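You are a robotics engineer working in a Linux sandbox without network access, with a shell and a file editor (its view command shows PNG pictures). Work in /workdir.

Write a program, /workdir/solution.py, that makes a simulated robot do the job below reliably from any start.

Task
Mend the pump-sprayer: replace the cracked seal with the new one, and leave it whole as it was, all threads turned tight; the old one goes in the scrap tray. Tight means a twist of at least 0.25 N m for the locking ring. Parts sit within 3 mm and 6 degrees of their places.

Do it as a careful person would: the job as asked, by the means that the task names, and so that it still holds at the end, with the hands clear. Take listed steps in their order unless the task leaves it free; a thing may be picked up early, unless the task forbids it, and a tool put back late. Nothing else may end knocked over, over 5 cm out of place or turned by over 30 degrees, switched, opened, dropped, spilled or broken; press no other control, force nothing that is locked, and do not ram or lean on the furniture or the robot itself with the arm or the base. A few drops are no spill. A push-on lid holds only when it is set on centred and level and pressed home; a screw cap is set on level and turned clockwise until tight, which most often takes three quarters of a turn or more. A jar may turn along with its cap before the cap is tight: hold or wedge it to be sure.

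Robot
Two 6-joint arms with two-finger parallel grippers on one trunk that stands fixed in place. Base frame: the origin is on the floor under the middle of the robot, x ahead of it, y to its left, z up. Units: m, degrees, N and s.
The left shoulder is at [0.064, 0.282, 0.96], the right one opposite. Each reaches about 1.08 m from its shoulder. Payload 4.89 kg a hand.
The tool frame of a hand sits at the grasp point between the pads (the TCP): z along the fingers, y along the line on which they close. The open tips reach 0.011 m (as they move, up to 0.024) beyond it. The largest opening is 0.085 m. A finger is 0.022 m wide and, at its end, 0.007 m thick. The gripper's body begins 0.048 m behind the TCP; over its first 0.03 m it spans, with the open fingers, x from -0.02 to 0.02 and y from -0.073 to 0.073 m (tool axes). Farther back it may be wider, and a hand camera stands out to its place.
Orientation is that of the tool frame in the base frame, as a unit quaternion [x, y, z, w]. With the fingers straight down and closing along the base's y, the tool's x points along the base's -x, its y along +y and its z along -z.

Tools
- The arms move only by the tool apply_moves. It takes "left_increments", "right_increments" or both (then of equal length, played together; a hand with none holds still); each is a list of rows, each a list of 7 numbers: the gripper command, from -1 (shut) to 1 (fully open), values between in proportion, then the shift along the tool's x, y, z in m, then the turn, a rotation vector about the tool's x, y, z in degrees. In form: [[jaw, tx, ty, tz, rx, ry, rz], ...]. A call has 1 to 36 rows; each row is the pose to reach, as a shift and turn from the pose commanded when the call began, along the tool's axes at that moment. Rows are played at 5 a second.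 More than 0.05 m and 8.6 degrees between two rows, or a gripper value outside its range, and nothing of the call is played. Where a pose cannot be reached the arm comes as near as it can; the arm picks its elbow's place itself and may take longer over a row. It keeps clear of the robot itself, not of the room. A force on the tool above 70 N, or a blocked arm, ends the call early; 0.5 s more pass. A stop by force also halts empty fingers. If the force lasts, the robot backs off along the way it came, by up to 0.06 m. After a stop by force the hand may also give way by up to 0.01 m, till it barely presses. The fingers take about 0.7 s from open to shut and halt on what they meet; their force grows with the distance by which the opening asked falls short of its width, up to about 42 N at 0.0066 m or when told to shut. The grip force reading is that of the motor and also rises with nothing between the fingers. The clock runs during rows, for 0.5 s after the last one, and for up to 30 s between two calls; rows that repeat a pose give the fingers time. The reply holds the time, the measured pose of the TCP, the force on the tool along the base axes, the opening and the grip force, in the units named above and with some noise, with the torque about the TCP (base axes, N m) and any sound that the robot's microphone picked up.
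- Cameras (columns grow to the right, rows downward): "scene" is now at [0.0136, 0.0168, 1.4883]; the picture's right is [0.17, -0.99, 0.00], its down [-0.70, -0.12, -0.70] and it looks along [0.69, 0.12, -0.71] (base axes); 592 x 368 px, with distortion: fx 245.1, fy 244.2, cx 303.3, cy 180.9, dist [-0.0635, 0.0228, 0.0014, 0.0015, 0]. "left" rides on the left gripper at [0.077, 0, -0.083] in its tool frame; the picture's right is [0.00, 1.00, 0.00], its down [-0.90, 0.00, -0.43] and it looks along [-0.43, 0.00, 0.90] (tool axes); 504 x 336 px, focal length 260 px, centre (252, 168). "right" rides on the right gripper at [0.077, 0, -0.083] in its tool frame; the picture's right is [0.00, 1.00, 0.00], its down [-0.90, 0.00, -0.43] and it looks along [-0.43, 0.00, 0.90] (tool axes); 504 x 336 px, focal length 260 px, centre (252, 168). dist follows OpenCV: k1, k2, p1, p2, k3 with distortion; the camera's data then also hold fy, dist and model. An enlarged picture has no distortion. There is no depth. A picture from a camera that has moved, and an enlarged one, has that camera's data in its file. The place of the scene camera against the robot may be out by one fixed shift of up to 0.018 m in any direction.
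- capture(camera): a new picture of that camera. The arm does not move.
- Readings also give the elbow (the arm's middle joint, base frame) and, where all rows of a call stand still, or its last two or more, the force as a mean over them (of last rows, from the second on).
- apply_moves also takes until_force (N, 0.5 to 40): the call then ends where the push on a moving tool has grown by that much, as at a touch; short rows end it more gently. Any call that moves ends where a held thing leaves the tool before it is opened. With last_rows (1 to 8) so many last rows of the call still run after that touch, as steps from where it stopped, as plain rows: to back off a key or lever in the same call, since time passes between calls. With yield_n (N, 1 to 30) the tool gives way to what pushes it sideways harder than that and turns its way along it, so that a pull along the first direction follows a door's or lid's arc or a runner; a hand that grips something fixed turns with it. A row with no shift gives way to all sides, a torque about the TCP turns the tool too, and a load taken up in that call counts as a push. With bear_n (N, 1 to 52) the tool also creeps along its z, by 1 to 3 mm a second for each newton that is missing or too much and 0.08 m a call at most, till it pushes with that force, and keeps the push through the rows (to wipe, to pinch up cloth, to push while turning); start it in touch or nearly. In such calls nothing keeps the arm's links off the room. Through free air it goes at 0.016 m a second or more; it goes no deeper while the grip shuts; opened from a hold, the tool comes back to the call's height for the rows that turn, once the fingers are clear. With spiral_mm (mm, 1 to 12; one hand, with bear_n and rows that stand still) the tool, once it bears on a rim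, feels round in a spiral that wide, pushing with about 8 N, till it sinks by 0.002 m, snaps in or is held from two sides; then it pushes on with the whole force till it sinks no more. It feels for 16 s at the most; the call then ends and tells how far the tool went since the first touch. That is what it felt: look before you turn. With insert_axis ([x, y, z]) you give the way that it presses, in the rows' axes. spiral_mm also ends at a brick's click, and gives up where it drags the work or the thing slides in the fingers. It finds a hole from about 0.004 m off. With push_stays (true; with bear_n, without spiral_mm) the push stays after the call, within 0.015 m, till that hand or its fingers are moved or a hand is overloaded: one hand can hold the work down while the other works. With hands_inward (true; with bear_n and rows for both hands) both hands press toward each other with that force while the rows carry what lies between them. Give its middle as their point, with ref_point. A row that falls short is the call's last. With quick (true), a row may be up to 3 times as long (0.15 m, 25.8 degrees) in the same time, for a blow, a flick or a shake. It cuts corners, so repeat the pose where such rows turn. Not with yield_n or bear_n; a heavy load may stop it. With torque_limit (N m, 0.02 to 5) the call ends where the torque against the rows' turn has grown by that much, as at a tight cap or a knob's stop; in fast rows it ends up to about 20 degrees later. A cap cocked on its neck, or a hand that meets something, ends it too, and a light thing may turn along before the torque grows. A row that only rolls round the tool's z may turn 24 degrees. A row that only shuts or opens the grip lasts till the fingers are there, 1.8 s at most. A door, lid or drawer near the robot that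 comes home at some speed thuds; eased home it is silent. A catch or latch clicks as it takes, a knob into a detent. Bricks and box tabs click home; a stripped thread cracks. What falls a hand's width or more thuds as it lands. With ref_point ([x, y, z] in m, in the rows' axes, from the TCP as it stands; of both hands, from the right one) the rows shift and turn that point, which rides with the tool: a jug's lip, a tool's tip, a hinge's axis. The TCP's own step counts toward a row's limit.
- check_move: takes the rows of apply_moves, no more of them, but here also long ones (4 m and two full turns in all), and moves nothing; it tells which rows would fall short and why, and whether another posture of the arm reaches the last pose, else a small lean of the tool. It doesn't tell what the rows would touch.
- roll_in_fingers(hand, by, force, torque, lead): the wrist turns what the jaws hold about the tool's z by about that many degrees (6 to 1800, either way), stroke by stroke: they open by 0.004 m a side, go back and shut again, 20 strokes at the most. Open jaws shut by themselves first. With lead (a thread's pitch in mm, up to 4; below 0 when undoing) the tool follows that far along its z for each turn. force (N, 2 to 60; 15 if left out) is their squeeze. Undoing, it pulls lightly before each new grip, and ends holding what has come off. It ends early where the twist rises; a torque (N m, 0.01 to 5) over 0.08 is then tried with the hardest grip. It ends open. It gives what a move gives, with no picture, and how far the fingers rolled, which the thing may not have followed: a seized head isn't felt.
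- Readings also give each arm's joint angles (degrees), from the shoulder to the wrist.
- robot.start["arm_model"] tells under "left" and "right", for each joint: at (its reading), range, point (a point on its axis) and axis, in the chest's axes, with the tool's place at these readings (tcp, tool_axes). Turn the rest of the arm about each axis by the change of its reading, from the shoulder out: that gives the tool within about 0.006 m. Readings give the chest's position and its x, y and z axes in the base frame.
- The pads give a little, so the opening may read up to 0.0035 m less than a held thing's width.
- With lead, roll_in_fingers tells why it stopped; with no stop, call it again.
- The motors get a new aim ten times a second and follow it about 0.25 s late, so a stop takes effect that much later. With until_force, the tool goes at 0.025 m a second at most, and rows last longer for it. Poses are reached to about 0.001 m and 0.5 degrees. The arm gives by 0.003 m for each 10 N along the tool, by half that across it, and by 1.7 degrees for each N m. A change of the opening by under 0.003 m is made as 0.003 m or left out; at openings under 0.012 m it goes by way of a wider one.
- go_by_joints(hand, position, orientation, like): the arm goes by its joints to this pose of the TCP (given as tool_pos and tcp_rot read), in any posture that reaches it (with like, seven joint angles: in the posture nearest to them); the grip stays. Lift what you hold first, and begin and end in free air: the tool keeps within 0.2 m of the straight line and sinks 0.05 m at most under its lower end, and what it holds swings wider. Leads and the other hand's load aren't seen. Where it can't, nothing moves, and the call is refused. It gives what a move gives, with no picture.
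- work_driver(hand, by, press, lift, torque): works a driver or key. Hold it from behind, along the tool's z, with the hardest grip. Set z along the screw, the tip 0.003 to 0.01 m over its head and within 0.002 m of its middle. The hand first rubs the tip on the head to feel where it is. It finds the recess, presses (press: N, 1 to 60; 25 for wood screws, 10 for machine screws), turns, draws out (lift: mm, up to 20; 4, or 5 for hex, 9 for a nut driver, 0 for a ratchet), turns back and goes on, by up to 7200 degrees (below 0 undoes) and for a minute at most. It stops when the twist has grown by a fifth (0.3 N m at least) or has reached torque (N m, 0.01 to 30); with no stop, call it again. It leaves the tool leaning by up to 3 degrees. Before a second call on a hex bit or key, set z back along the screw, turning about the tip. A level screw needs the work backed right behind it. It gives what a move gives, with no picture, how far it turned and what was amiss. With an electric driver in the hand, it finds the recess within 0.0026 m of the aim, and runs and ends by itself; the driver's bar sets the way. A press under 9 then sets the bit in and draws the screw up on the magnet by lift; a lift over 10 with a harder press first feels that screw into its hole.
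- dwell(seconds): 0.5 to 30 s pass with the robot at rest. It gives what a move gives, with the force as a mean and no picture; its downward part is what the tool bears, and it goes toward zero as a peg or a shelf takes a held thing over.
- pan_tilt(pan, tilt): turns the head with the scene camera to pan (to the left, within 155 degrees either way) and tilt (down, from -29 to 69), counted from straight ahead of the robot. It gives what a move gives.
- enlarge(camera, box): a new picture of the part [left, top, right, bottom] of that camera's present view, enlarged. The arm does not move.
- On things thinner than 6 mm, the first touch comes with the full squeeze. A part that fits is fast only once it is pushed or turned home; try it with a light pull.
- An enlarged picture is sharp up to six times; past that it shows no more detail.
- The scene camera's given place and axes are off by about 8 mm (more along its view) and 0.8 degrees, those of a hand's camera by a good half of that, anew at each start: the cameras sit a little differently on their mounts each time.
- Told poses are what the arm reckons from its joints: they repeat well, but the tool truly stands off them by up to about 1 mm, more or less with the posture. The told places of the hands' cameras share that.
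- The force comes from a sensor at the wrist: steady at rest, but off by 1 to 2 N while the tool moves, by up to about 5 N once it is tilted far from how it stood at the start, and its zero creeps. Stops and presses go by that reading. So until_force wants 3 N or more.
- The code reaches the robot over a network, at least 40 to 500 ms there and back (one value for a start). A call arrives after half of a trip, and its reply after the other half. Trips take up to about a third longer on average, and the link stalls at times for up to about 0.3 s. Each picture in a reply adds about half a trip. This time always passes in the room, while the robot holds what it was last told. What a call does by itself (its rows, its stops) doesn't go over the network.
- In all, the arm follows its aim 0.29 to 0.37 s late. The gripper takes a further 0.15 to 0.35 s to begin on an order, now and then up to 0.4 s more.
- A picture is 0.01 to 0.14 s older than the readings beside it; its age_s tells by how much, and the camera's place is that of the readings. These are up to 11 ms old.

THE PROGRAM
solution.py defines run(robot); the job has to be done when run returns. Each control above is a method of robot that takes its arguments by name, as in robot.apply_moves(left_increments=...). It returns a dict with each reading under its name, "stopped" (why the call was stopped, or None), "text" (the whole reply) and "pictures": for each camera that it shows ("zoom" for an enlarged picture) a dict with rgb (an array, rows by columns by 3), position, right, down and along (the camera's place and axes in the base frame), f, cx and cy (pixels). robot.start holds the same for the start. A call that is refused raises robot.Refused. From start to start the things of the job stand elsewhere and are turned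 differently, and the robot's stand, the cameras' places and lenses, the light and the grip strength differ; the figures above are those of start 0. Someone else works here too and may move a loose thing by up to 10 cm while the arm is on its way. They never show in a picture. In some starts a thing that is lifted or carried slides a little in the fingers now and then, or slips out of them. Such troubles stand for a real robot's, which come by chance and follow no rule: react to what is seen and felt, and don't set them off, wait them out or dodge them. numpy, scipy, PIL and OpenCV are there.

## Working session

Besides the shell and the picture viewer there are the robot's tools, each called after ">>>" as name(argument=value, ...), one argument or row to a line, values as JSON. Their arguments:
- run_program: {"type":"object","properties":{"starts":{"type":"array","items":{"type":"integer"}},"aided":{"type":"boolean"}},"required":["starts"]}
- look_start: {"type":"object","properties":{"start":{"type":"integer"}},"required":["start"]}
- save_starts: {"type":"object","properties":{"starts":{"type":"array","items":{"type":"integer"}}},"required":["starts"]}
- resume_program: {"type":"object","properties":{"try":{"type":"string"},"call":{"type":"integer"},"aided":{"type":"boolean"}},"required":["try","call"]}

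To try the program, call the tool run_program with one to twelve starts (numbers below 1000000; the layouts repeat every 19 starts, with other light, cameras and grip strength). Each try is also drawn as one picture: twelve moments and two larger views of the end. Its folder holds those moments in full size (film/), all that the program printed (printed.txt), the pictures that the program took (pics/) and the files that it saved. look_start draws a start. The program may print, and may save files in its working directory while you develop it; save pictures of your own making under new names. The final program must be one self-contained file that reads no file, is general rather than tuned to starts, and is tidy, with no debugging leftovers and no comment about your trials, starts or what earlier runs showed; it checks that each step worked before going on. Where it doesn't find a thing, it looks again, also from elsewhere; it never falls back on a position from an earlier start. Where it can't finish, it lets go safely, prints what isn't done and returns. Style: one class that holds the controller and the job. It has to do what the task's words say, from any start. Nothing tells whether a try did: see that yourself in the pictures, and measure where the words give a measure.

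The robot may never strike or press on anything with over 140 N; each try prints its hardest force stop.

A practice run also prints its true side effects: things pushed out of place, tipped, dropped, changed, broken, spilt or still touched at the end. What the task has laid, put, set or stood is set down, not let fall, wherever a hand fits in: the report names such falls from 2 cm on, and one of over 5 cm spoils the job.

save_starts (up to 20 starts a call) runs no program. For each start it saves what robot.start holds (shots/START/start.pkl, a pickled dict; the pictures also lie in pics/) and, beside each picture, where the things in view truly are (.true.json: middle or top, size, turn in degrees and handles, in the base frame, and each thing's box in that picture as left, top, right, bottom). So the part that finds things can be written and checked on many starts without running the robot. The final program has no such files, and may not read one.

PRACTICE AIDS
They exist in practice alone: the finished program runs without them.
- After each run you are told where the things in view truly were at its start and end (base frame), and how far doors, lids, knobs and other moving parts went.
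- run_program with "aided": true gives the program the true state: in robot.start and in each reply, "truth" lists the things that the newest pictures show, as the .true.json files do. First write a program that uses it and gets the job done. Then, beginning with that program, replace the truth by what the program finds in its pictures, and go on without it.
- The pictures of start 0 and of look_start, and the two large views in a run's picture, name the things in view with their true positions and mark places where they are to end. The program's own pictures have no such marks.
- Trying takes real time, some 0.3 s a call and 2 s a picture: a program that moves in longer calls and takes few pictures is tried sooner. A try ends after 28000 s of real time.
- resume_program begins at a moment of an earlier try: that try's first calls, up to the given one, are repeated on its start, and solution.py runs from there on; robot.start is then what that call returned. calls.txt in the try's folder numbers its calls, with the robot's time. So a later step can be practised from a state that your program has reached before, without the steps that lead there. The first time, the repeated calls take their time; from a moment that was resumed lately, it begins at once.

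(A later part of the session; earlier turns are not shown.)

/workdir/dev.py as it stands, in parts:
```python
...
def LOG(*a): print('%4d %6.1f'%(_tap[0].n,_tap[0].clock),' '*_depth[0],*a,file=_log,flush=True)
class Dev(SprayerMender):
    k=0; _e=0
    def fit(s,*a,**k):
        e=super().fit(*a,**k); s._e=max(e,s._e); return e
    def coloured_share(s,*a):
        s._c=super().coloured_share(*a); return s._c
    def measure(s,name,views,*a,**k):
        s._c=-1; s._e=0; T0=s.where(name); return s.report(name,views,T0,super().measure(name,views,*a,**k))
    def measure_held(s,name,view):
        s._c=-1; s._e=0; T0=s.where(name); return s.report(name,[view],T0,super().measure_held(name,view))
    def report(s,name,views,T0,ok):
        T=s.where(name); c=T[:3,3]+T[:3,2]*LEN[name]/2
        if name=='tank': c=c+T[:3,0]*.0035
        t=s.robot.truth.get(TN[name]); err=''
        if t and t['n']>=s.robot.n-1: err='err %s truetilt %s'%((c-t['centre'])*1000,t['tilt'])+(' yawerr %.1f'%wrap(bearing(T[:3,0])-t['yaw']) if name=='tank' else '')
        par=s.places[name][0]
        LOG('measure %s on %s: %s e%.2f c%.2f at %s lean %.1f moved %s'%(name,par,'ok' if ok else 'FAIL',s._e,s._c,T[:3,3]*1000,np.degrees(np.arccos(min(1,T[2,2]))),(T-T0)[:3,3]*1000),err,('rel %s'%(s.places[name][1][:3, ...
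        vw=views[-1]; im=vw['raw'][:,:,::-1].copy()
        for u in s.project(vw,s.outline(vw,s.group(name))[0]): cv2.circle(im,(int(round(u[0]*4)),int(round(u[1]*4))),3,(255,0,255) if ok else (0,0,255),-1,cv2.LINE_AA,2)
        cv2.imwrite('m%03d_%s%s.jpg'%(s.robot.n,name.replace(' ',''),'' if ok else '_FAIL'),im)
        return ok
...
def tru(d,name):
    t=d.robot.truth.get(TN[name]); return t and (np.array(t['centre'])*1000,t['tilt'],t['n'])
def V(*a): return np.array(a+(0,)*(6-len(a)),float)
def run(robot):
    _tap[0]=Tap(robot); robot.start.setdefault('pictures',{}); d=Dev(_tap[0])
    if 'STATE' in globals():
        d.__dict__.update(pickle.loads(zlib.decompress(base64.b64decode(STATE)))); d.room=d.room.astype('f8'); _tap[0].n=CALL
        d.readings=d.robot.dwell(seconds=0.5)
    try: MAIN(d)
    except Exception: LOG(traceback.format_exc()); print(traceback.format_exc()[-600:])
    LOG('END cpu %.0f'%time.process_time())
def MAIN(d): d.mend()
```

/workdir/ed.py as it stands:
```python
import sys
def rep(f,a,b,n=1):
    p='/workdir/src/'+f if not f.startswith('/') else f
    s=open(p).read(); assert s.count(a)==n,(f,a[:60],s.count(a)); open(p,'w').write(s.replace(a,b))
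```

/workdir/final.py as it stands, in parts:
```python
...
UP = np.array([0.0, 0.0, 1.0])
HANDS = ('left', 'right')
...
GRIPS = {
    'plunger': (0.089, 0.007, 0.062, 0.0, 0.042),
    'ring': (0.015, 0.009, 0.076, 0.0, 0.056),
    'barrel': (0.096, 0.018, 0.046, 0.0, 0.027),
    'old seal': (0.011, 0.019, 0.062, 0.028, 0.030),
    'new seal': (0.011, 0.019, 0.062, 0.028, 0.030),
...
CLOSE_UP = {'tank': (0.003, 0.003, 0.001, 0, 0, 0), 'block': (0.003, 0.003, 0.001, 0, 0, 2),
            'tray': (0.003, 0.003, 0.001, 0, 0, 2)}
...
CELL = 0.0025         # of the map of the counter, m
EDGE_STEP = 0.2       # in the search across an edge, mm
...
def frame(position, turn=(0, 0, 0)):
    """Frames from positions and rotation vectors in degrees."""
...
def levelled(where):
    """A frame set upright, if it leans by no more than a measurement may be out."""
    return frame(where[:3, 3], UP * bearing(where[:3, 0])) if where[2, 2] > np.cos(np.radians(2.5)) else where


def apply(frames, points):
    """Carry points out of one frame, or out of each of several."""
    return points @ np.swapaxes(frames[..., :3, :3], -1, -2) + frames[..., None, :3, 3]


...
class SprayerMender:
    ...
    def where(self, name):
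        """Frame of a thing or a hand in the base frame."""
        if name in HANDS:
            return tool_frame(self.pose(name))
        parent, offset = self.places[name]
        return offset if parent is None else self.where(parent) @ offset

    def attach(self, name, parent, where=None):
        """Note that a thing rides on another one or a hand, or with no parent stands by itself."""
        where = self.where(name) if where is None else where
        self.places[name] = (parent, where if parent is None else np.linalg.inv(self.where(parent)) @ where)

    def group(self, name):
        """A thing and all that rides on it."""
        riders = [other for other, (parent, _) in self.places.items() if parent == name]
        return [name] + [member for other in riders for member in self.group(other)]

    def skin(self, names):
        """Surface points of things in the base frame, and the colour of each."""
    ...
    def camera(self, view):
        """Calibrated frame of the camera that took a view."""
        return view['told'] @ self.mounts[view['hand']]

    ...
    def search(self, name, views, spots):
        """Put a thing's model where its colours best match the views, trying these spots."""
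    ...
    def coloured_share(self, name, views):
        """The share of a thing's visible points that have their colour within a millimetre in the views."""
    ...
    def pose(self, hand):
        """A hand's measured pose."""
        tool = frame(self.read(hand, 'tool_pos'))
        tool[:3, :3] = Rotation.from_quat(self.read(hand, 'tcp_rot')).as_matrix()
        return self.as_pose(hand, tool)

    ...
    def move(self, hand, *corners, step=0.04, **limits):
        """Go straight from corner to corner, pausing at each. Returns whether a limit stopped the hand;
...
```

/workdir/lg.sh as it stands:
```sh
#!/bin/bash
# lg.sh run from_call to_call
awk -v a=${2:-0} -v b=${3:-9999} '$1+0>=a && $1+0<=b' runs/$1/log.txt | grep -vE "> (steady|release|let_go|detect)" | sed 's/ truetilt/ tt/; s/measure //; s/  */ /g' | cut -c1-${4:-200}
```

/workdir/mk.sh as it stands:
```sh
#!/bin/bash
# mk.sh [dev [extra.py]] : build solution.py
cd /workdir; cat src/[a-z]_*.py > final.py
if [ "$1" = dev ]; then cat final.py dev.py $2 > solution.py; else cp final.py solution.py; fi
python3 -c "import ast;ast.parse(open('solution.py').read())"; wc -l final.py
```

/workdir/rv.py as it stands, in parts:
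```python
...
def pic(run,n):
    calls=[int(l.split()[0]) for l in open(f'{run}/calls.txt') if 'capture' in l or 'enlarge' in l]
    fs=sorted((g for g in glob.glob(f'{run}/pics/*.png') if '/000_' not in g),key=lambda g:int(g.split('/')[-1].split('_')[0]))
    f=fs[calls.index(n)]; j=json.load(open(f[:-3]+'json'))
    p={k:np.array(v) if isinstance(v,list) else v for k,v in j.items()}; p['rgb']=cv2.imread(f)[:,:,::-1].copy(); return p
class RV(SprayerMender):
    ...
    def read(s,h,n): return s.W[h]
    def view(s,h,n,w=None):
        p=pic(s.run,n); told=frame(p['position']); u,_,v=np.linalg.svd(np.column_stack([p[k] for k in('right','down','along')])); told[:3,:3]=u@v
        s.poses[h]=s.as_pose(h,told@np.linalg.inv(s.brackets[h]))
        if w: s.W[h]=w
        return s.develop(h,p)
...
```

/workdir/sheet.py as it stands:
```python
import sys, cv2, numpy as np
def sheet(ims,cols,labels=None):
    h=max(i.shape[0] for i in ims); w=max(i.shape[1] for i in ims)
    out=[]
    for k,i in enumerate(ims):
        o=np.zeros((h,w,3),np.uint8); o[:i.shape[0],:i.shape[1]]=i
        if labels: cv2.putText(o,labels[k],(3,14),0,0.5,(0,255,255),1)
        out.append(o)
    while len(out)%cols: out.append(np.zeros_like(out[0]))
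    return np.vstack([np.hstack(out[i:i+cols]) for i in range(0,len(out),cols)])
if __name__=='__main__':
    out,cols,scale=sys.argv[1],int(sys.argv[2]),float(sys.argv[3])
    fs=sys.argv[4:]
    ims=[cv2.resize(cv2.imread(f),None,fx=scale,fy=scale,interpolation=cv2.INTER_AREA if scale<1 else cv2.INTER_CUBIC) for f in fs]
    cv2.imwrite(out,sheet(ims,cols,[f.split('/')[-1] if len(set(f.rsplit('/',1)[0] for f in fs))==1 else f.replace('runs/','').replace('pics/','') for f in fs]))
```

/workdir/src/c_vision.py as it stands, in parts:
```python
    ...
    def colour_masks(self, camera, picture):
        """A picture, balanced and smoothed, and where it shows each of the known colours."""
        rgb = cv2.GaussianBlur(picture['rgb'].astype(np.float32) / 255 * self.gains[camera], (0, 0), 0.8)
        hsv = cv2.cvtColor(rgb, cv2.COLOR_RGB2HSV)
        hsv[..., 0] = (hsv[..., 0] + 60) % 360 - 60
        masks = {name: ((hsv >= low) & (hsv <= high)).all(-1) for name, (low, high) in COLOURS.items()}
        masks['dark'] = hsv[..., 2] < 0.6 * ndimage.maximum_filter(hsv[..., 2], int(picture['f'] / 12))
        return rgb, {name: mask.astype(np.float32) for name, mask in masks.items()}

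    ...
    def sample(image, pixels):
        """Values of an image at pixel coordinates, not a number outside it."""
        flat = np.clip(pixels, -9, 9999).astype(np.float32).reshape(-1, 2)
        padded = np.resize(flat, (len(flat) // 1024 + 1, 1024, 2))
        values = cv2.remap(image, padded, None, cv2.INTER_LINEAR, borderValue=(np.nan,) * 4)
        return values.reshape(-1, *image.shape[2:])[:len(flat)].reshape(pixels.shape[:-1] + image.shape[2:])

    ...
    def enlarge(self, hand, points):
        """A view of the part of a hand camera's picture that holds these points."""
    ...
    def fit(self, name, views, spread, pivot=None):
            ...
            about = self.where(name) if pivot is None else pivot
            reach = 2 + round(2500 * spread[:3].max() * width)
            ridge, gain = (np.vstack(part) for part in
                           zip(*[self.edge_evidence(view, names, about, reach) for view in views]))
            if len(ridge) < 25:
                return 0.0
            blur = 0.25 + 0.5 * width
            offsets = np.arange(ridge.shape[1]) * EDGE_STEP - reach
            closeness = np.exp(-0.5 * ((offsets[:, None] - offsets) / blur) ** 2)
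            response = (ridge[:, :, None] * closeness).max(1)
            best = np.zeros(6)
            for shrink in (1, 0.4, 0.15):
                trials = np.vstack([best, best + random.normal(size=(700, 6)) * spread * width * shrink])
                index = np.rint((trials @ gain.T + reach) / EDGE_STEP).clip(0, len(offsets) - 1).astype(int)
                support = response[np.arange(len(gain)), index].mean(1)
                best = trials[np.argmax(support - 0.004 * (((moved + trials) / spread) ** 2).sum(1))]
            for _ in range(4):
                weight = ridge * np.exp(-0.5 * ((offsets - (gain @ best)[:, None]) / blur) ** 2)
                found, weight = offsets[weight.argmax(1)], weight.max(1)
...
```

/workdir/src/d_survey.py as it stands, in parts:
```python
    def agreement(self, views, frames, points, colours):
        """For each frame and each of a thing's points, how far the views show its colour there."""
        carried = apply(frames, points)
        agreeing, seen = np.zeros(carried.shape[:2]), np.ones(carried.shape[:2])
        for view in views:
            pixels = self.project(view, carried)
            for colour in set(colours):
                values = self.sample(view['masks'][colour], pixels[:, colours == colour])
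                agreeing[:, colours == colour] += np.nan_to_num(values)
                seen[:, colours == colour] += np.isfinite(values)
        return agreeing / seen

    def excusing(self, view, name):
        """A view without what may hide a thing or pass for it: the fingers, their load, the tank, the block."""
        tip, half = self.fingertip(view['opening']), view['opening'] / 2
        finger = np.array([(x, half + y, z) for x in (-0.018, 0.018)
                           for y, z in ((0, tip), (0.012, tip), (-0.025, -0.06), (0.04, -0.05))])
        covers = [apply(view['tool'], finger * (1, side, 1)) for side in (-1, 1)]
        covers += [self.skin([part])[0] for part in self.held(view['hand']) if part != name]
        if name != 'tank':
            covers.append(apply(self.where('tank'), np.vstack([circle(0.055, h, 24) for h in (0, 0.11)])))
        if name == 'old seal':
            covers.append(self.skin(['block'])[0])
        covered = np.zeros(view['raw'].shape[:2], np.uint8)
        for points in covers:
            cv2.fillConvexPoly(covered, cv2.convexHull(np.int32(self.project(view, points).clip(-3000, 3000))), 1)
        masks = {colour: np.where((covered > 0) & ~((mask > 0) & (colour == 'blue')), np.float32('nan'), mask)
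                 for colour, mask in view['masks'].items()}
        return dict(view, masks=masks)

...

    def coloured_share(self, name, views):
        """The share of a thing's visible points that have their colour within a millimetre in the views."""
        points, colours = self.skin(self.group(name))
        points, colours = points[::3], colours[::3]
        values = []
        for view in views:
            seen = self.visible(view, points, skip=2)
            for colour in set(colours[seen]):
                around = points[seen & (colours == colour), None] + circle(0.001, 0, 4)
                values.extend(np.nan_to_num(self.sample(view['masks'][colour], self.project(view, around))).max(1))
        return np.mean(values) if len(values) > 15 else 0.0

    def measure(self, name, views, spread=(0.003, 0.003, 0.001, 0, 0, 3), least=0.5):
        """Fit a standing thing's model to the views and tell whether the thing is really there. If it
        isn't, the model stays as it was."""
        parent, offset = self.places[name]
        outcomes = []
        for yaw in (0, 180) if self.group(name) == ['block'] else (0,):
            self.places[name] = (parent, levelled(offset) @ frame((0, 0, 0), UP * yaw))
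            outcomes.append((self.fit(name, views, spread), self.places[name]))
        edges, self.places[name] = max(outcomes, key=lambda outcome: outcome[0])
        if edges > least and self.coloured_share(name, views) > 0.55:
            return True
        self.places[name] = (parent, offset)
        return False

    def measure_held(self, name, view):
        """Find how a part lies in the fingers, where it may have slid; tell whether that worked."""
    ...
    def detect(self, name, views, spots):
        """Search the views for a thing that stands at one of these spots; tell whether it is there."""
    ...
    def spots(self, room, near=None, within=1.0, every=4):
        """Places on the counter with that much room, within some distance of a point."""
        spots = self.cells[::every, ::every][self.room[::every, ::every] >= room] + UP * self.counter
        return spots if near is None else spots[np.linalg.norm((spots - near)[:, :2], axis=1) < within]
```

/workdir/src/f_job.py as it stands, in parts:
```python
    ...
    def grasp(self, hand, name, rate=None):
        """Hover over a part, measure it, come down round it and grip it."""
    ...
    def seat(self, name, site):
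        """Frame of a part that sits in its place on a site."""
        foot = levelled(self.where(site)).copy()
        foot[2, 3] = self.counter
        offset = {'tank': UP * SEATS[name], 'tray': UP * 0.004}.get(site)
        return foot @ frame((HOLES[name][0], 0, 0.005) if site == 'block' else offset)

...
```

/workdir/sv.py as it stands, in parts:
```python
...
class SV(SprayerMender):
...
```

```bash
cd /workdir; ./lg.sh 034_start209 108 126; echo; ./lg.sh 034_start224 52 63; echo; ./lg.sh 034_start224 178 194; echo;  ./lg.sh 034_start222 288 300
```

```text
 108 330.1 guarded left stop short [ 0.1 -0.1 5.3] z 934.7 F [ 0.1 -0.2 1.1]
 109 332.0 grip left 0.076 -> 0.0768 N 0.2 F [-0.4 0. 0.6]
 111 333.7 ring on None: ok e0.92 c0.95 at [594.5 -54.9 909.4] lean 0.5 moved [-0.7 -0.1 0.5] err [ 0.7 0.1 -0.6] tt 0 
 111 333.7 > transfer barrel block
 111 333.7 > take barrel
 111 333.7 > grasp left barrel
 111 333.7 travel left [ 671.8 65. 1142.1 179.7 0. 0. ]
 113 339.3 guarded left free short [0.2 0.3 0.1] z 1142.2 F [ 0.3 -0.6 0. ]
 114 339.3 tank on None: ok e0.70 c0.90 at [671.3 65.2 909.7] lean 0.0 moved [-0.5 0.2 0.6] err [-0.8 -0.2 -0.3] tt 0 yawerr 0.7 
 114 339.3 barrel on tank: ok e0.91 c1.00 at [671.1 65.1 984.5] lean 0.2 moved [-0.2 -0.1 0.7] err [-0. -0.8 0.5] tt 0 rel [ 0. -0.2 74.7] 
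 116 344.2 guarded left free short [-0.1 -0.9 0. ] z 1098.5 F [-0.2 -0.2 0.3]
 117 344.2 tank on None: ok e0.77 c0.90 at [671.2 65.1 909. ] lean 0.0 moved [-0.1 -0. -0.7] err [-0.9 -0.2 -1. ] tt 0 yawerr 0.7 
 117 344.2 barrel on tank: ok e0.95 c0.98 at [670.7 64.9 984. ] lean 0.3 moved [-0.3 -0.1 0.2] err [-0.4 -0.8 -0. ] tt 0 rel [ 0.1 -0.6 74.9] 
 118 347.0 grip left 0.0 -> 0.026 N 41.1 F [ 0.1 -0.6 0.6]
 119 352.9 guarded left free short [ 0.3 0.3 -0.3] z 1193.5 F [-0.3 -0.3 -1. ]
 120 352.9 barrel on left: ok e0.86 c1.00 at [ 677.5 63. 1078. ] lean 3.2 moved [ 6.5 -2. -0.8] err [ 2.8 -0.8 -1.1] tt 0 rel [ -6.2 -1.6 115.5] w 26.0 N 41.2
 122 354.9 tank on None: FAIL e0.34 c-1.00 at [671.2 65.1 909. ] lean 0.0 moved [0. 0. 0.] err [-0.9 -0.2 -1. ] tt 0 yawerr 0.7 
 122 354.9 old seal on tank: FAIL e0.10 c-1.00 at [ 671.2 65.1 1053. ] lean 0.0 moved [0. 0. 0.] err [-25.8 -0.9 -35. ] tt 1 rel [ 0. 0. 144.] 
 122 354.9 > set_down left barrel tank
 122 354.9 travel left [ 696. 64. 1194.7 179.7 -3. -1.3]
 124 356.8 tank on None: FAIL e0.32 c-1.00 at [671.2 65.1 909. ] lean 0.0 moved [0. 0. 0.] err [ 0.1 -0.2 -1. ] tt 0 yawerr 0.7 
 124 356.8 > find tank
 124 356.8 travel left [ 596.2 108.7 1269.6 149.9 0. 0. ]
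 125 361.9 !! apply_moves ['heard: thud']
 126 361.9 travel left [ 596.2 108.7 1269.6 74.9 0. 0. ]

 52 184.4 grip right 0.0 -> 0.0177 N 22.6 F [-0.3 -0.1 0.9]
 52 184.4 > grasp left plunger
 52 184.4 travel left [ 654.2 69.2 1162.4 174.9 0. 0. ]
 54 190.6 tank on None: ok e0.74 c0.90 at [653.8 68.5 911.3] lean 0.0 moved [-0.4 -0.8 -0. ] err [-0.4 1.2 1.3] tt 0 yawerr 0.9 
 54 190.6 plunger on tank: ok e0.97 c1.00 at [ 653.5 68.6 1021.5] lean 0.0 moved [-0.2 0.2 0.2] err [-0.5 0.6 1.5] tt 0 rel [ -0.1 -0.3 110.2] 
 56 196.0 guarded left free short [-0.4 0.3 0.6] z 1118.1 F [-0.2 0.2 0.5]
 57 196.0 tank on None: ok e0.75 c0.93 at [653.8 68.2 911. ] lean 0.0 moved [ 0. -0.2 -0.3] err [-0.4 0.9 1. ] tt 0 yawerr 0.9 
 57 196.0 plunger on tank: ok e0.92 c1.00 at [ 653.5 68.1 1021.3] lean 0.4 moved [-0. -0.3 0.1] err [-0.6 0.4 1.3] tt 0 rel [ 0.2 -0.2 110.3] 
 58 199.0 grip left 0.0 -> 0.0415 N 22.3 F [ 0.3 -0.4 3.2]
 59 202.5 guarded left stop short [ 0.1 -0.1 -36.4] z 1161.7 F [0. 0.3 0.5]
 60 206.0 guarded left free short [0.1 0.6 0.4] z 1118.8 F [-0.4 -0.5 3.2]
 61 208.2 grip left 0.062 -> 0.062 N 0.1 F [-0.4 0. 0.7]
 62 210.1 RAISE take RuntimeError('the plunger sticks')
 62 210.1 > review
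 62 210.1 travel left [ 593.4 104. 1270.6 149.4 0. 0. ]

 179 515.3 guarded left free short [ 0.1 0.1 -0.2] z 939.6 F [-0.1 -0.1 0.9]
 180 515.3 new seal on None: ok e0.97 c1.00 at [703.1 -75.5 909.6] lean 0.8 moved [ 0. 0.5 -0.3] err [ 0. 1.5 -0.4] tt 0 
 181 518.1 grip left 0.028 -> 0.0307 N 9.9 F [-0.3 0.3 3.3]
 182 521.0 guarded left free short [ 0.2 -0.4 -1.5] z 969.6 F [ 0.4 -0.2 0.1]
 183 521.0 new seal on left: ok e0.99 c1.00 at [703. -75.7 938.6] lean 0.9 moved [-0.3 0.2 0.6] err [-0.1 1.4 -0.4] tt 0 rel [-0.6 0.4 31. ] w 30.7 N 9.0
 183 521.0 > set_down left new seal tank
 183 521.0 travel left [ 656.6 93.2 1115.6 264.6 0.8 -0.5]
 186 536.2 guarded left free short [-0.5 0.8 0.1] z 1115.7 F [-0.3 0.1 1.3]
 187 536.2 tank on None: ok e0.61 c0.82 at [657. 67.1 911.6] lean 0.0 moved [ 3.4 -2.2 -0.2] err [38.8 73.8 1.6] tt 0 yawerr -0.2 
 188 536.2 new seal on left: ok e1.00 c1.00 at [ 655.7 94.7 1084.6] lean 0.3 moved [ 0.2 -0.4 -0.2] err [-0.3 1.7 -0.4] tt 1 rel [-0.2 0.2 31.1] w 30.7 N 9.5
 190 541.9 guarded left free short [0.2 0.2 0.1] z 1079.8 F [0.2 0. 1.2]
 191 544.0 !! apply_moves ['heard: thud']
 191 544.0 grip left 0.062 -> 0.0623 N 0.0 F [0.1 0.3 1.3]
 192 545.8 > press_seal left
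 193 545.8 tank on None: FAIL e0.25 c-1.00 at [657. 67.1 911.6] lean 0.0 moved [0. 0. 0.] err [38.8 73.8 1.6] tt 0 yawerr -0.2 
 193 545.8 new seal on tank: FAIL e0.00 c-1.00 at [ 657.2 66.9 1048.7] lean 0.4 moved [0. 0. 0.] err [-71.8 11.8 138.7] tt 0 rel [ 0.2 0.3 137.1] 
 194 548.9 grip left 0.03 -> 0.0304 N 0.0 F [0. 0.1 0.3]

 288 785.0 tank on None: ok e0.77 c0.86 at [564.7 -84.6 914.6] lean 0.0 moved [-0.1 0.2 0.5] err [-0.7 -0. 4.6] tt 0 yawerr 0.3 
 289 785.0 plunger on left: ok e0.87 c0.98 at [ 547. -103.1 1101.1] lean 0.6 moved [-0.6 -0.7 0.2] err [-0.8 -0.6 0.1] tt 1 rel [ 0.5 0.1 96.4] w 41.6 N 29.9
 291 792.8 guarded left stop short [-0.5 0.4 6.1] z 1116.4 F [-0.2 0.4 1.5]
 292 794.8 grip left 0.062 -> 0.062 N 0.1 F [-0.3 0.3 0.8]
 294 796.6 tank on None: ok e0.72 c0.92 at [565. -84.9 914.3] lean 0.0 moved [ 0.3 -0.2 -0.3] err [-0.4 -0.3 4.3] tt 0 yawerr 0.3 
 294 796.6 plunger on tank: ok e0.96 c1.00 at [ 564.6 -84.5 1019.6] lean 0.2 moved [-0.1 0. -0.2] err [-0.6 -0.6 -0.4] tt 0 rel [ -0.6 -0.1 105.2] 
 294 796.6 > put_back
 294 796.6 > shift_tank
 294 796.6 > grasp left tank
 294 796.6 travel left [ 565. -84.9 1150.6 316.3 0. 0. ]
 294 796.6 RAISE grasp RuntimeError('there is no clear way for the left hand')
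 294 796.6 RAISE shift_tank RuntimeError('there is no clear way for the left hand')
 294 796.6 > find tank
 294 796.6 travel left [ 498.5 -18.3 1269.9 135. 0. 0. ]
 296 803.2 travel left [ 498.5 -18.3 1269.9 60. 0. 0. ]
 298 806.7 tank on None: ok e0.85 c0.91 at [565.5 -85.8 912.4] lean 0.0 moved [-0.3 1. 2.5] err [ 0. -1.3 2.4] tt 0 yawerr -0.1 
 298 806.7 travel left [ 360. 420. 1300. 180. 0. 0.]
 299 814.8 > shift_tank
 299 814.8 > grasp right tank
 299 814.8 travel right [ 562.7 -85.9 1148.4 180.9 10. -0. ]
```

```bash
cd /workdir; ls runs/034_start209/m1[12]*; python3 sheet.py tmp/a.png 3 1 $(ls runs/034_start209/m11[2-9]* runs/034_start209/m12[0-4]* | head -9)
```

```text
runs/034_start209/m111_ring.jpg
runs/034_start209/m114_barrel.jpg
runs/034_start209/m114_tank.jpg
runs/034_start209/m117_barrel.jpg
runs/034_start209/m117_tank.jpg
runs/034_start209/m120_barrel.jpg
runs/034_start209/m122_oldseal_FAIL.jpg
runs/034_start209/m122_tank_FAIL.jpg
runs/034_start209/m124_tank_FAIL.jpg
runs/034_start209/m128_tank.jpg
```

View /workdir/tmp/a.png

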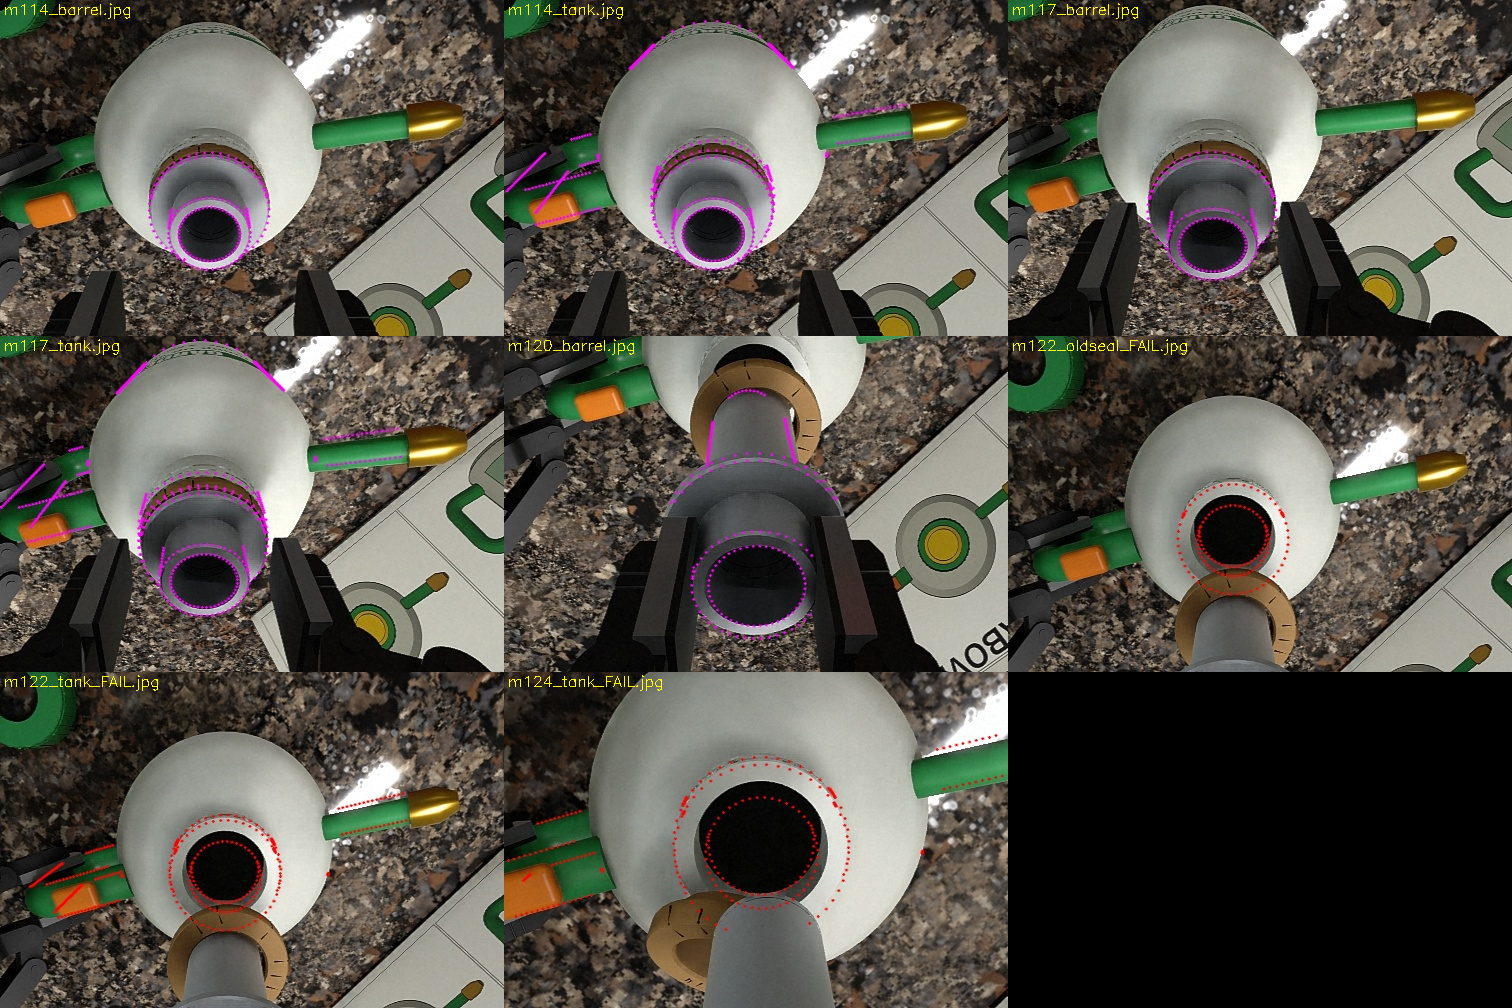

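```bash
cd /workdir; python3 sheet.py tmp/a.png 3 1 runs/034_start224/m187* runs/034_start224/m188* runs/034_start224/m193_tank*; grep -h -A3 "new seal on left" runs/034_*/log.txt runs/031_*/log.txt | grep guarded | grep -E "z 10[6-9]" | cut -c1-150; echo; for r in runs/034_start2{04,05,21,22,27}; do grep -h -A3 "set_down left new seal" $r/log.txt | grep "tank on" | cut -c1-170; done
```

```text
 172  478.9    guarded left stop short [-0.2 -0.2  6.2] z 1083.8 F [-0.2  0.2  1. ]
 168  514.5    guarded left stop short [0.2 0.  4.6] z 1084.1 F [-0.8 -0.1  1.2]
 166  483.9    guarded left stop short [0.4 0.  5.6] z 1084.4 F [ 0.3 -0.5  1.1]
 181  504.2    guarded left stop short [ 0.3 -0.1  8.6] z 1085.0 F [0.2 0.7 1.9]
 190  541.9    guarded left free short [0.2 0.2 0.1] z 1079.8 F [0.2 0.  1.2]
 241  692.9    guarded left stop short [ 0.2 -0.1  4.6] z 1084.7 F [-0.1 -0.2  1.2]
 173  492.2    guarded left stop short [0.3 0.3 5.2] z 1083.1 F [0.3 0.1 0.9]
 171  469.0    guarded left stop short [ 0.1 -0.1  5.8] z 1083.8 F [0.7 0.3 1. ]
 161  488.3    guarded left stop short [ 0.1 -0.1  4.9] z 1084.5 F [0.3 0.7 0.8]
 166  457.5    guarded left stop short [0.1 0.  4.6] z 1084.6 F [-0.9 -0.2  0.7]

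 169  473.8    measure tank on None: ok e0.60 c0.90 at [575.9  -9.8 912.6] lean 0.0 moved [ 0.4  0.3 -0.5] err [-0.6  0.7  2.6] truetilt 0 yawerr -0.1  
 165  508.5    measure tank on None: ok e0.94 c0.89 at [655.7  66.1 909.6] lean 0.0 moved [ 0.7  0.4 -1.5] err [-0.5 -0.2 -0.4] truetilt 0 yawerr 0.4  
 163  478.4    measure tank on None: ok e0.74 c0.87 at [699.2  95.  910.8] lean 0.0 moved [ 0.4  0.5 -0.5] err [-1.3 -0.4  0.8] truetilt 0 yawerr 0.0  
 178  499.2    measure tank on None: ok e0.74 c0.89 at [564.8 -85.9 912.9] lean 0.0 moved [ 0.5  0.2 -0.1] err [-0.7 -1.4  2.9] truetilt 0 yawerr -0.3  
 170  487.0    measure tank on None: ok e0.62 c0.86 at [641.4 -11.2 909.6] lean 0.0 moved [ 0.2  0.  -0.8] err [ 1.1 -0.6 -0.4] truetilt 0 yawerr 1.1  
```

View /workdir/tmp/a.png

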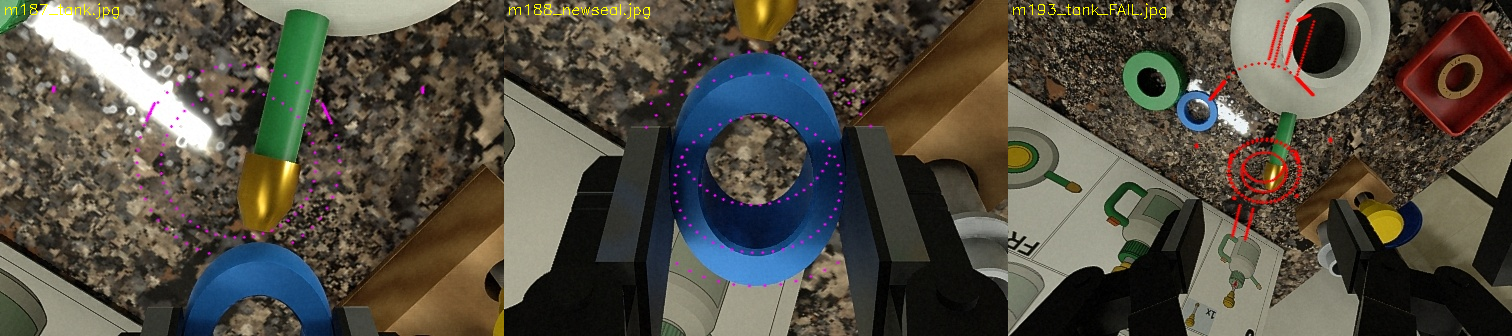

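```bash
cd /workdir; cat rv.py; cat mkres.py; ls runs/034_start224/pics | head -20; ls runs/034_start224/pics | wc -l; ls runs/034_start224/*.pkl; cat runs/034_start224/pics/187*.json; df -h . | tail -1; du -sh runs
```

```text
"""Replay helper: rebuild a controller from a state pickle and views from a run's pictures."""
import json, glob, pickle, numpy as np, cv2
from final import *
np.set_printoptions(precision=1, suppress=True, linewidth=220)
def pic(run,n):
    calls=[int(l.split()[0]) for l in open(f'{run}/calls.txt') if 'capture' in l or 'enlarge' in l]
    fs=sorted((g for g in glob.glob(f'{run}/pics/*.png') if '/000_' not in g),key=lambda g:int(g.split('/')[-1].split('_')[0]))
    f=fs[calls.index(n)]; j=json.load(open(f[:-3]+'json'))
    p={k:np.array(v) if isinstance(v,list) else v for k,v in j.items()}; p['rgb']=cv2.imread(f)[:,:,::-1].copy(); return p
class RV(SprayerMender):
    def __init__(s,run,n):
        f=[g for g in sorted(glob.glob(f'{run}/state_*.pkl'),key=lambda g:int(g.split('state_')[1].split('_')[0])) if int(g.split('state_')[1].split('_')[0])<=n][-1]
        s.shapes={k:s.turned_shape(k) for k in SECTIONS}; s.shapes.update({k:s.box_shape(k) for k in BOXES})
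        x,y=np.meshgrid(np.arange(0.1,1.2,CELL),np.arange(-0.7,0.7,CELL),indexing='ij'); s.cells=np.dstack([x,y,0*x])
        s.__dict__.update(pickle.load(open(f,'rb'))); s.room=s.room.astype(float); s.run=run; s.W=dict(s.openings)
    def pose(s,h): return s.poses[h].copy()
    def read(s,h,n): return s.W[h]
    def view(s,h,n,w=None):
        p=pic(s.run,n); told=frame(p['position']); u,_,v=np.linalg.svd(np.column_stack([p[k] for k in('right','down','along')])); told[:3,:3]=u@v
        s.poses[h]=s.as_pose(h,told@np.linalg.inv(s.brackets[h]))
        if w: s.W[h]=w
        return s.develop(h,p)
    def overlay(s,vw,names,z=1):
        im=cv2.resize(vw['raw'][:,:,::-1],None,fx=z,fy=z,interpolation=cv2.INTER_CUBIC)
        for u in (s.project(vw,s.outline(vw,names)[0])+.5)*z-.5: cv2.circle(im,(int(round(u[0]*4)),int(round(u[1]*4))),4,(255,0,255),-1,cv2.LINE_AA,2)
        return im
"""mkres.py run call extra.py : build a solution.py that restores the state saved at that call and runs extra's MAIN."""
import sys,glob,pickle,zlib,base64,subprocess,json,numpy as np
run,n,extra=sys.argv[1:4]
st=pickle.load(open(sorted(glob.glob(f'runs/{run}/state_{int(n):03d}_*.pkl'))[-1],'rb')); st.pop('poses',None)
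if 'lenses' not in st:
    st['lenses']={}
    for h in ('left','right'):
        j=json.load(open(f'runs/{run}/pics/000_{h}.json')); st['lenses'][h]={'f':j['f'],'centre':(j['cx'],j['cy']),'size':np.array([504,336])}
blob=base64.b64encode(zlib.compress(pickle.dumps(st))).decode()
open('tmp/res.py','w').write(f"\nimport zlib,base64\nSTATE={blob!r}\nCALL={int(n)}\n"+open(extra).read())
print(subprocess.run(['./mk.sh','dev','tmp/res.py'],capture_output=True,text=True))
000_left.json
000_left.png
000_right.json
000_right.png
000_scene.json
000_scene.png
004_scene.json
004_scene.png
005_zoom.json
005_zoom.png
007_right.json
007_right.png
010_right.json
010_right.png
012_right.json
012_right.png
015_right.json
015_right.png
017_right.json
017_right.png
216
runs/034_start224/state_033_make_room.pkl
runs/034_start224/state_046_transfer.pkl
runs/034_start224/state_092_transfer.pkl
runs/034_start224/state_133_transfer.pkl
runs/034_start224/state_153_transfer.pkl
runs/034_start224/state_174_transfer.pkl
runs/034_start224/state_250_transfer.pkl
runs/034_start224/state_267_transfer.pkl
runs/034_start224/state_331_transfer.pkl
runs/034_start224/state_348_put_back.pkl
{"position": [0.6268, -0.0002, 1.2118], "right": [-0.9376, 0.3477, -0.0036], "down": [0.3121, 0.846, 0.4323], "along": [0.1534, 0.4042, -0.9017], "f": 259.5, "cx": 252.0, "cy": 168.0, "age_s": 0.109}/dev/vda        252G  2.9G   79G   4% /
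1.4G	runs
```

```bash
cd /workdir; cat > tmp/cases.py <<'EOF'
"""Yield replayed measure cases from run logs."""
import sys,re; sys.path.insert(0,'/workdir')
from rv import *
def nums(t): return np.array(re.findall(r'-?\d+\.?\d*',t),float)
def cases(run,want=None):
    kinds={int(l.split()[0]):l.split()[3] for l in open(f'{run}/calls.txt')}
    s=None; part=None; w={'left':.085,'right':.085}
    for l in open(f'{run}/log.txt'):
        t=l.split()
        if len(t)<3 or not t[0].isdigit(): continue
        n=int(t[0])
        if t[2]=='>' and t[3] in('transfer','make_room','put_back'): s=RV(run,n)
        if s is None: continue
        if t[2]=='grip': w[t[3]]=float(t[6])
        if t[2]=='>' and t[3]=='grasp': w[t[4]]=GRIPS[' '.join(t[5:])][2]
        if t[2]=='>' and t[3]=='steady' and not s.steadying: w['right']=.06
        if t[2]=='>' and t[3]=='release':
            site=t[-1]; name=' '.join(t[5:-1])
            if name!='tank':
                s.attach(name,None if site=='None' else site,s.seat(name,site) if site!='None' else s.where(name))
        m=re.search(r'measure (.*?) on (.*?): (ok|FAIL) e([\d.]+) c([-\d.]+) at \[(.*?)\]',l)
        if not m: continue
        name,par,ok,e,c,at=m.groups(); at=nums(at)/1000
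        if kinds.get(n) not in('capture','enlarge'): continue
        p=pic(run,n); hand=min(HANDS,key=lambda h:abs(p['f']/s.lenses[h]['f']-round(p['f']/s.lenses[h]['f']))) if 0 else None
        hand=s.lasthand if 0 else None
        yield s,n,name,par,ok,float(e),float(c),at,l,w
def views(run):
    hand='left'
    lines=open(f'{run}/log.txt').read().split('\n'); hands={}
    for l in lines:
        t=l.split()
        if len(t)>3 and t[0].isdigit():
            if t[2] in('travel','guarded','grip') : hands[int(t[0])]=t[3]
    for s,n,name,par,ok,e,c,at,l,w in cases(run):
        hand=hands[max(k for k in hands if k<n)]
        v=s.view(hand,n,w[hand])
        T=s.where(name).copy()
        if par in HANDS: T=frame(at)
        T[:3,3]=at
        if name=='tank':
            from truths import truth
            m=re.search(r'yawerr',l)
            if hasattr(s,'yaw'): pass
        s.attach(name,None if par=='None' else par,T)
        yield s,n,name,par,ok,e,c,v,l
EOF
cat > tmp/t2.py <<'EOF'
import sys; sys.path.insert(0,'/workdir/tmp')
from cases import *
def plain(v,div,thr):
    g=v['image'].mean(2); k=(max(3,int(v['f']/div)),)*2
    return (cv2.blur(g*g,k)-cv2.blur(g,k)**2<thr**2).astype(np.float32)
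def shares(s,name,v):
    out=[s.coloured_share(name,[v])]
    for div,thr in((80,.02),(50,.02),(50,.03),(35,.03)):
        p=plain(v,div,thr); m=dict(v['masks']); m['white']=m['white']*p; m['grey']=m['grey']*p
        out.append(s.coloured_share(name,[dict(v,masks=m)]))
    return out
pos=[];neg=[];bar=[]
rng=np.random.default_rng(0)
for run in sys.argv[1:]:
    for s,n,name,par,ok,e,c,v,l in views(run):
        if 'make_room' in l: continue
        if name=='tank' and ok=='ok':
            err=nums(l.split('err [')[1].split(']')[0]) if 'err [' in l else np.zeros(3)
            sh=shares(s,name,v)
            if np.abs(err).max()>10: print('false',run,n,np.round(sh,2).tolist())
            else:
                pos.append(sh)
                if sh[3]<.5: print('low',run,n,c,np.round(sh,2).tolist())
        if name in('barrel','plunger') and ok=='ok' and par not in HANDS: bar.append(shares(s,name,v))
        if name in('ring','new seal') and par=='None':
            keep=s.places['tank']; cam=s.camera(v)
            for k in range(3):
                c0=cam[:3,3]+cam[:3,2]*rng.uniform(.13,.2)+rng.normal(size=3)*.01
                s.places['tank']=(None,frame(c0-UP*.15,UP*rng.uniform(0,360)))
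                neg.append(shares(s,'tank',v))
            s.places['tank']=keep
np.set_printoptions(precision=2)
for t,a in(('pos',pos),('bar',bar),('neg',neg)): print(t,len(a),'\n',np.percentile(a,[0,2,10,50,90,100],axis=0))
EOF
time python3 tmp/t2.py runs/034_start2{04,05,09,21,22,24,27} runs/031_start20{1,6,8} 2>&1 | tail -50
```

```text
low runs/034_start209 128 0.85 [0.800000011920929, 0.550000011920929, 0.38999998569488525, 0.4699999988079071, 0.36000001430511475]
low runs/034_start209 135 0.85 [0.800000011920929, 0.5600000023841858, 0.4099999964237213, 0.49000000953674316, 0.3799999952316284]
low runs/034_start209 142 0.85 [0.800000011920929, 0.550000011920929, 0.38999998569488525, 0.4699999988079071, 0.3700000047683716]
low runs/034_start209 149 0.85 [0.800000011920929, 0.5600000023841858, 0.4099999964237213, 0.47999998927116394, 0.3700000047683716]
low runs/034_start209 156 0.84 [0.800000011920929, 0.5600000023841858, 0.3799999952316284, 0.4699999988079071, 0.36000001430511475]
low runs/034_start209 187 0.82 [0.800000011920929, 0.550000011920929, 0.38999998569488525, 0.46000000834465027, 0.36000001430511475]
low runs/034_start209 191 0.83 [0.8700000047683716, 0.5699999928474426, 0.3700000047683716, 0.5, 0.3700000047683716]
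low runs/034_start209 207 0.88 [0.8600000143051147, 0.5299999713897705, 0.3100000023841858, 0.46000000834465027, 0.3199999928474426]
low runs/034_start209 238 0.82 [0.7900000214576721, 0.5699999928474426, 0.38999998569488525, 0.4699999988079071, 0.3700000047683716]
low runs/034_start209 242 0.83 [0.8799999952316284, 0.5699999928474426, 0.3799999952316284, 0.5, 0.36000001430511475]
low runs/034_start209 258 0.88 [0.8500000238418579, 0.550000011920929, 0.3199999928474426, 0.49000000953674316, 0.33000001311302185]
low runs/034_start224 46 0.84 [0.6399999856948853, 0.5199999809265137, 0.46000000834465027, 0.49000000953674316, 0.4399999976158142]
false runs/034_start224 187 [0.8199999928474426, 0.18000000715255737, 0.09000000357627869, 0.1599999964237213, 0.09000000357627869]
low runs/031_start208 277 0.81 [0.6000000238418579, 0.4699999988079071, 0.41999998688697815, 0.4399999976158142, 0.41999998688697815]
low runs/031_start208 288 0.79 [0.7900000214576721, 0.5400000214576721, 0.49000000953674316, 0.49000000953674316, 0.4300000071525574]
pos 358 
 [[0.6  0.47 0.31 0.44 0.32]
 [0.69 0.55 0.39 0.48 0.37]
 [0.76 0.64 0.53 0.58 0.51]
 [0.88 0.75 0.67 0.7  0.63]
 [0.94 0.84 0.79 0.81 0.75]
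 [0.98 0.91 0.87 0.89 0.83]]
bar 116 
 [[0.74 0.38 0.19 0.37 0.2 ]
 [0.82 0.47 0.23 0.38 0.22]
 [0.89 0.55 0.3  0.47 0.3 ]
 [1.   0.89 0.87 0.87 0.87]
 [1.   1.   1.   1.   1.  ]
 [1.   1.   1.   1.   1.  ]]
neg 153 
 [[0.   0.   0.   0.   0.  ]
 [0.   0.   0.   0.   0.  ]
 [0.08 0.01 0.   0.   0.  ]
 [0.22 0.08 0.02 0.06 0.02]
 [0.52 0.18 0.09 0.14 0.08]
 [0.76 0.44 0.41 0.42 0.41]]
real	2m26.902s
user	2m23.174s
sys	0m1.715s
```

```bash
cd /workdir; cat > tmp/p.py <<'EOF'
from ed import rep
rep('c_vision.py','''        masks['dark'] = hsv''','''        grey, window = np.sqrt(rgb).mean(2), (max(3, int(picture['f'] / 80)),) * 2
        masks['plain white'] = masks['white'] & (cv2.blur(grey ** 2, window) - cv2.blur(grey, window) ** 2 < 0.02 ** 2)
        masks['dark'] = hsv''')
rep('c_vision.py','''            closeness = np.exp(-0.5 * ((offsets[:, None] - offsets) / blur) ** 2)
            response = (ridge[:, :, None] * closeness).max(1)
''','''            closeness = -0.5 * (np.arange(-12, 13) * EDGE_STEP / blur) ** 2
            response = np.exp(ndimage.grey_dilation(np.log(ridge + 1e-9), structure=closeness[None], mode='nearest'))
''')
rep('d_survey.py','''    def coloured_share(self, name, views):
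        """The share of a thing's visible points that have their colour within a millimetre in the views."""
        points, colours = self.skin(self.group(name))
        points, colours = points[::3], colours[::3]
''','''    def coloured_share(self, name, views, white='white'):
        """The share of a thing's visible points that have their colour within a millimetre in the views."""
        points, colours = self.skin(self.group(name))
        points, colours = points[::3], np.where(colours == 'white', white, colours)[::3]
''')
rep('d_survey.py','''        parent, offset = self.places[name]
        outcomes = []
        for yaw in (0, 180) if self.group(name) == ['block'] else (0,):
            self.places[name] = (parent, levelled(offset) @ frame((0, 0, 0), UP * yaw))
''','''        parent, offset = self.places[name]
        start, outcomes = levelled(offset).copy(), []
        if name in CLOSE_UP:
            start[2, 3] = self.counter
        for yaw in (0, 180) if self.group(name) == ['block'] else (0,):
            self.places[name] = (parent, start @ frame((0, 0, 0), UP * yaw))
''')
rep('d_survey.py','''        if edges > least and self.coloured_share(name, views) > 0.55:
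            return True
''','''        if (edges > least and self.coloured_share(name, views) > 0.55
                and (name != 'tank' or self.coloured_share(name, views, 'plain white') > 0.35)):
            return True
''')
rep('d_survey.py','''        carried = apply(frames, points)
        agreeing''','''        if len(frames) > 2000:
            return np.vstack([self.agreement(views, half, points, colours) for half in np.array_split(frames, 2)])
        carried = apply(frames, points)
        agreeing''')
rep('/workdir/dev.py','''    def coloured_share(s,*a):
        s._c=super().coloured_share(*a); return s._c''','''    def coloured_share(s,*a):
        r=super().coloured_share(*a)
        if len(a)>2: s._p=r
        else: s._c=r
        return r''')
rep('/workdir/dev.py',"s._c=-1; s._e=0; T0=s.where(name); return s.report(name,views","s._c=s._p=-1; s._e=0; T0=s.where(name); return s.report(name,views")
rep('/workdir/dev.py',"LOG('measure %s on %s: %s e%.2f c%.2f at","LOG('measure %s on %s: %s e%.2f c%.2f at")
rep('/workdir/dev.py',"(T-T0)[:3,3]*1000),err,","(T-T0)[:3,3]*1000),err+(' p%.2f'%s._p if name=='tank' else ''),")
rep('/workdir/dev.py',"    k=0; _e=0","    k=0; _e=0; _p=-1")
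rep('/workdir/dev.py',"LOG('END cpu %.0f'%time.process_time())","import resource; LOG('END cpu %.0f mem %d'%(time.process_time(),resource.getrusage(0).ru_maxrss/1024))")
EOF
PYTHONPATH=. python3 tmp/p.py; ./mk.sh dev; cat > tmp/t3.py <<'EOF'
import sys,time,resource; sys.path.insert(0,'/workdir')
from sv import *
mem=lambda t:print(t,resource.getrusage(0).ru_maxrss//1024,'MB %.1fs'%time.process_time())
mem('import'); s=SV(sys.argv[1]); mem('views')
for name,within in (('tank',.1),('block',.55),('tray',.55),('new seal',.55)):
    s.places.setdefault(name,(None,frame(s.knob-UP)))
    print(s.detect(name,s.all,s.spots(CELL,s.knob,within)),s.where(name)[:3,3]*1000); mem(name)
EOF
python3 tmp/t3.py runs/034_start221
```

```text
1449 final.py
import 90 MB 0.5s
views 265 MB 6.1s
True [776.  -58.8 912.1]
tank 373 MB 18.5s
True [568.  257.7 910.3]
block 373 MB 23.4s
True [522.9  32.9 909.8]
tray 373 MB 27.7s
True [646.9 -76.6 911.8]
new seal 373 MB 31.8s
```

```bash
cd /workdir; cat > tmp/p.py <<'EOF'
from ed import rep
rep('c_vision.py',"        return rgb, {name: mask.astype(np.float32) for name, mask in masks.items()}","        return rgb, masks")
rep('c_vision.py',"values = cv2.remap(image, padded,","values = cv2.remap(np.asarray(image, np.float32), padded,")
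rep('d_survey.py',"np.where((covered > 0) & ~((mask > 0) & (colour == 'blue')), np.float32('nan'), mask)","np.where((covered > 0) & ~(mask & (colour == 'blue')), np.float16('nan'), mask)")
EOF
PYTHONPATH=. python3 tmp/p.py; ./mk.sh dev; python3 tmp/t3.py runs/034_start221
cat > tmp/x7.py <<'EOF'
def MAIN(d):
    h='left'
    d.grasp(h,'barrel')
    base=d.pose(h)
    def offs(tag):
        view=d.enlarge(h,np.vstack([d.skin(['old seal'])[0],d.skin(['barrel'])[0]]))
        d.measure('tank',[view],CLOSE_UP['tank']); ok=d.measure('old seal',[view],(0.002,0.002,0.001,1,1,0)); d.measure_held('barrel',view)
        b=d.where('barrel'); c=d.where('old seal')[:3,3]; on=b[:3,3]+b[:3,2]*((c-b[:3,3])@b[:3,2])
        o=(c-on)@d.where(h)[:3,:3]
        LOG(tag,'seal minus barrel in tool',np.round(o*1000,2).tolist(),'true',tru(d,'old seal'),tru(d,'barrel'))
        return ok
    offs('z0')
    for dx,dy in ((0,0),(0,-.001),(0,.001),(0,.002),(0,.003),(.002,0),(-.002,0)):
        LOG('=====',dx,dy)
        p=base+V(dx,dy,0)
        d.move(h,p+V(0,0,.045),step=.004); offs('z45')
        d.move(h,p+V(0,0,.096),step=.004); offs('z96')
        d.move(h,p+V(0,0,.02),step=.004,until_force=6)
        d.move(h,base,step=.004,until_force=6)
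EOF
python3 mkres.py 034_start209 111 tmp/x7.py
```

```text
1449 final.py
import 90 MB 0.6s
views 209 MB 5.9s
True [776.  -58.8 912.1]
tank 319 MB 19.1s
True [568.  257.7 910.3]
block 319 MB 24.1s
True [522.9  32.9 909.8]
tray 319 MB 28.8s
True [646.9 -76.6 911.8]
new seal 319 MB 33.1s
CompletedProcess(args=['./mk.sh', 'dev', 'tmp/res.py'], returncode=0, stdout='1449 final.py\n', stderr='')
```

>>> resume_program(
  try="034_start209",
  call=111,
  aided=true,
)

```text
start 209: the program ran to its end; ended at 452 s after 51 calls; force stops 0; side effects: ps barrel is still touched; ps tank is still touched; picture: runs/035_start209/film.png
truly, at the start (base frame, m): pump sprayer tank middle [0.627, 0.055, 0.985], turned -60.0 degrees; new seal middle [0.535, 0.038, 0.917], turned 116.0 degrees; pump barrel middle [0.625, 0.058, 1.036], turned -60.0 degrees; pump plunger middle [0.625, 0.058, 1.069], turned -60.0 degrees; locking ring middle [0.625, 0.058, 1.061], turned -60.0 degrees; scrap top [0.411, 0.131, 0.914], turned -67.0 degrees; parts block middle [0.497, 0.257, 0.935], turned -45.0 degrees; scrap tray middle [0.411, 0.131, 0.922], turned -67.0 degrees; leaflet middle [0.766, 0.321, 1.043], turned -41.0 degrees
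truly, at the end (base frame, m): pump sprayer tank middle [0.672, 0.062, 0.985], turned -76.0 degrees; new seal middle [0.535, 0.038, 0.917], turned 116.0 degrees; pump barrel middle [0.67, 0.066, 1.083], turned -76.0 degrees; pump plunger middle [0.478, 0.236, 0.964], turned -78.0 degrees; locking ring middle [0.594, -0.055, 0.925], turned -90.0 degrees; cracked seal middle [0.67, 0.065, 1.065], turned -75.0 degrees; scrap top [0.411, 0.131, 0.914], turned -67.0 degrees; leaflet middle [0.766, 0.321, 1.043], turned -41.0 degrees; parts block middle [0.497, 0.257, 0.935], turned -45.0 degrees; scrap tray middle [0.411, 0.131, 0.922], turned -67.0 degrees
truly, parts that move: sink unit cupboard door turns from 0 (shut) to 94 (open) degrees: 0 at the start, 0 to 0 on the way, 0 at the end
```

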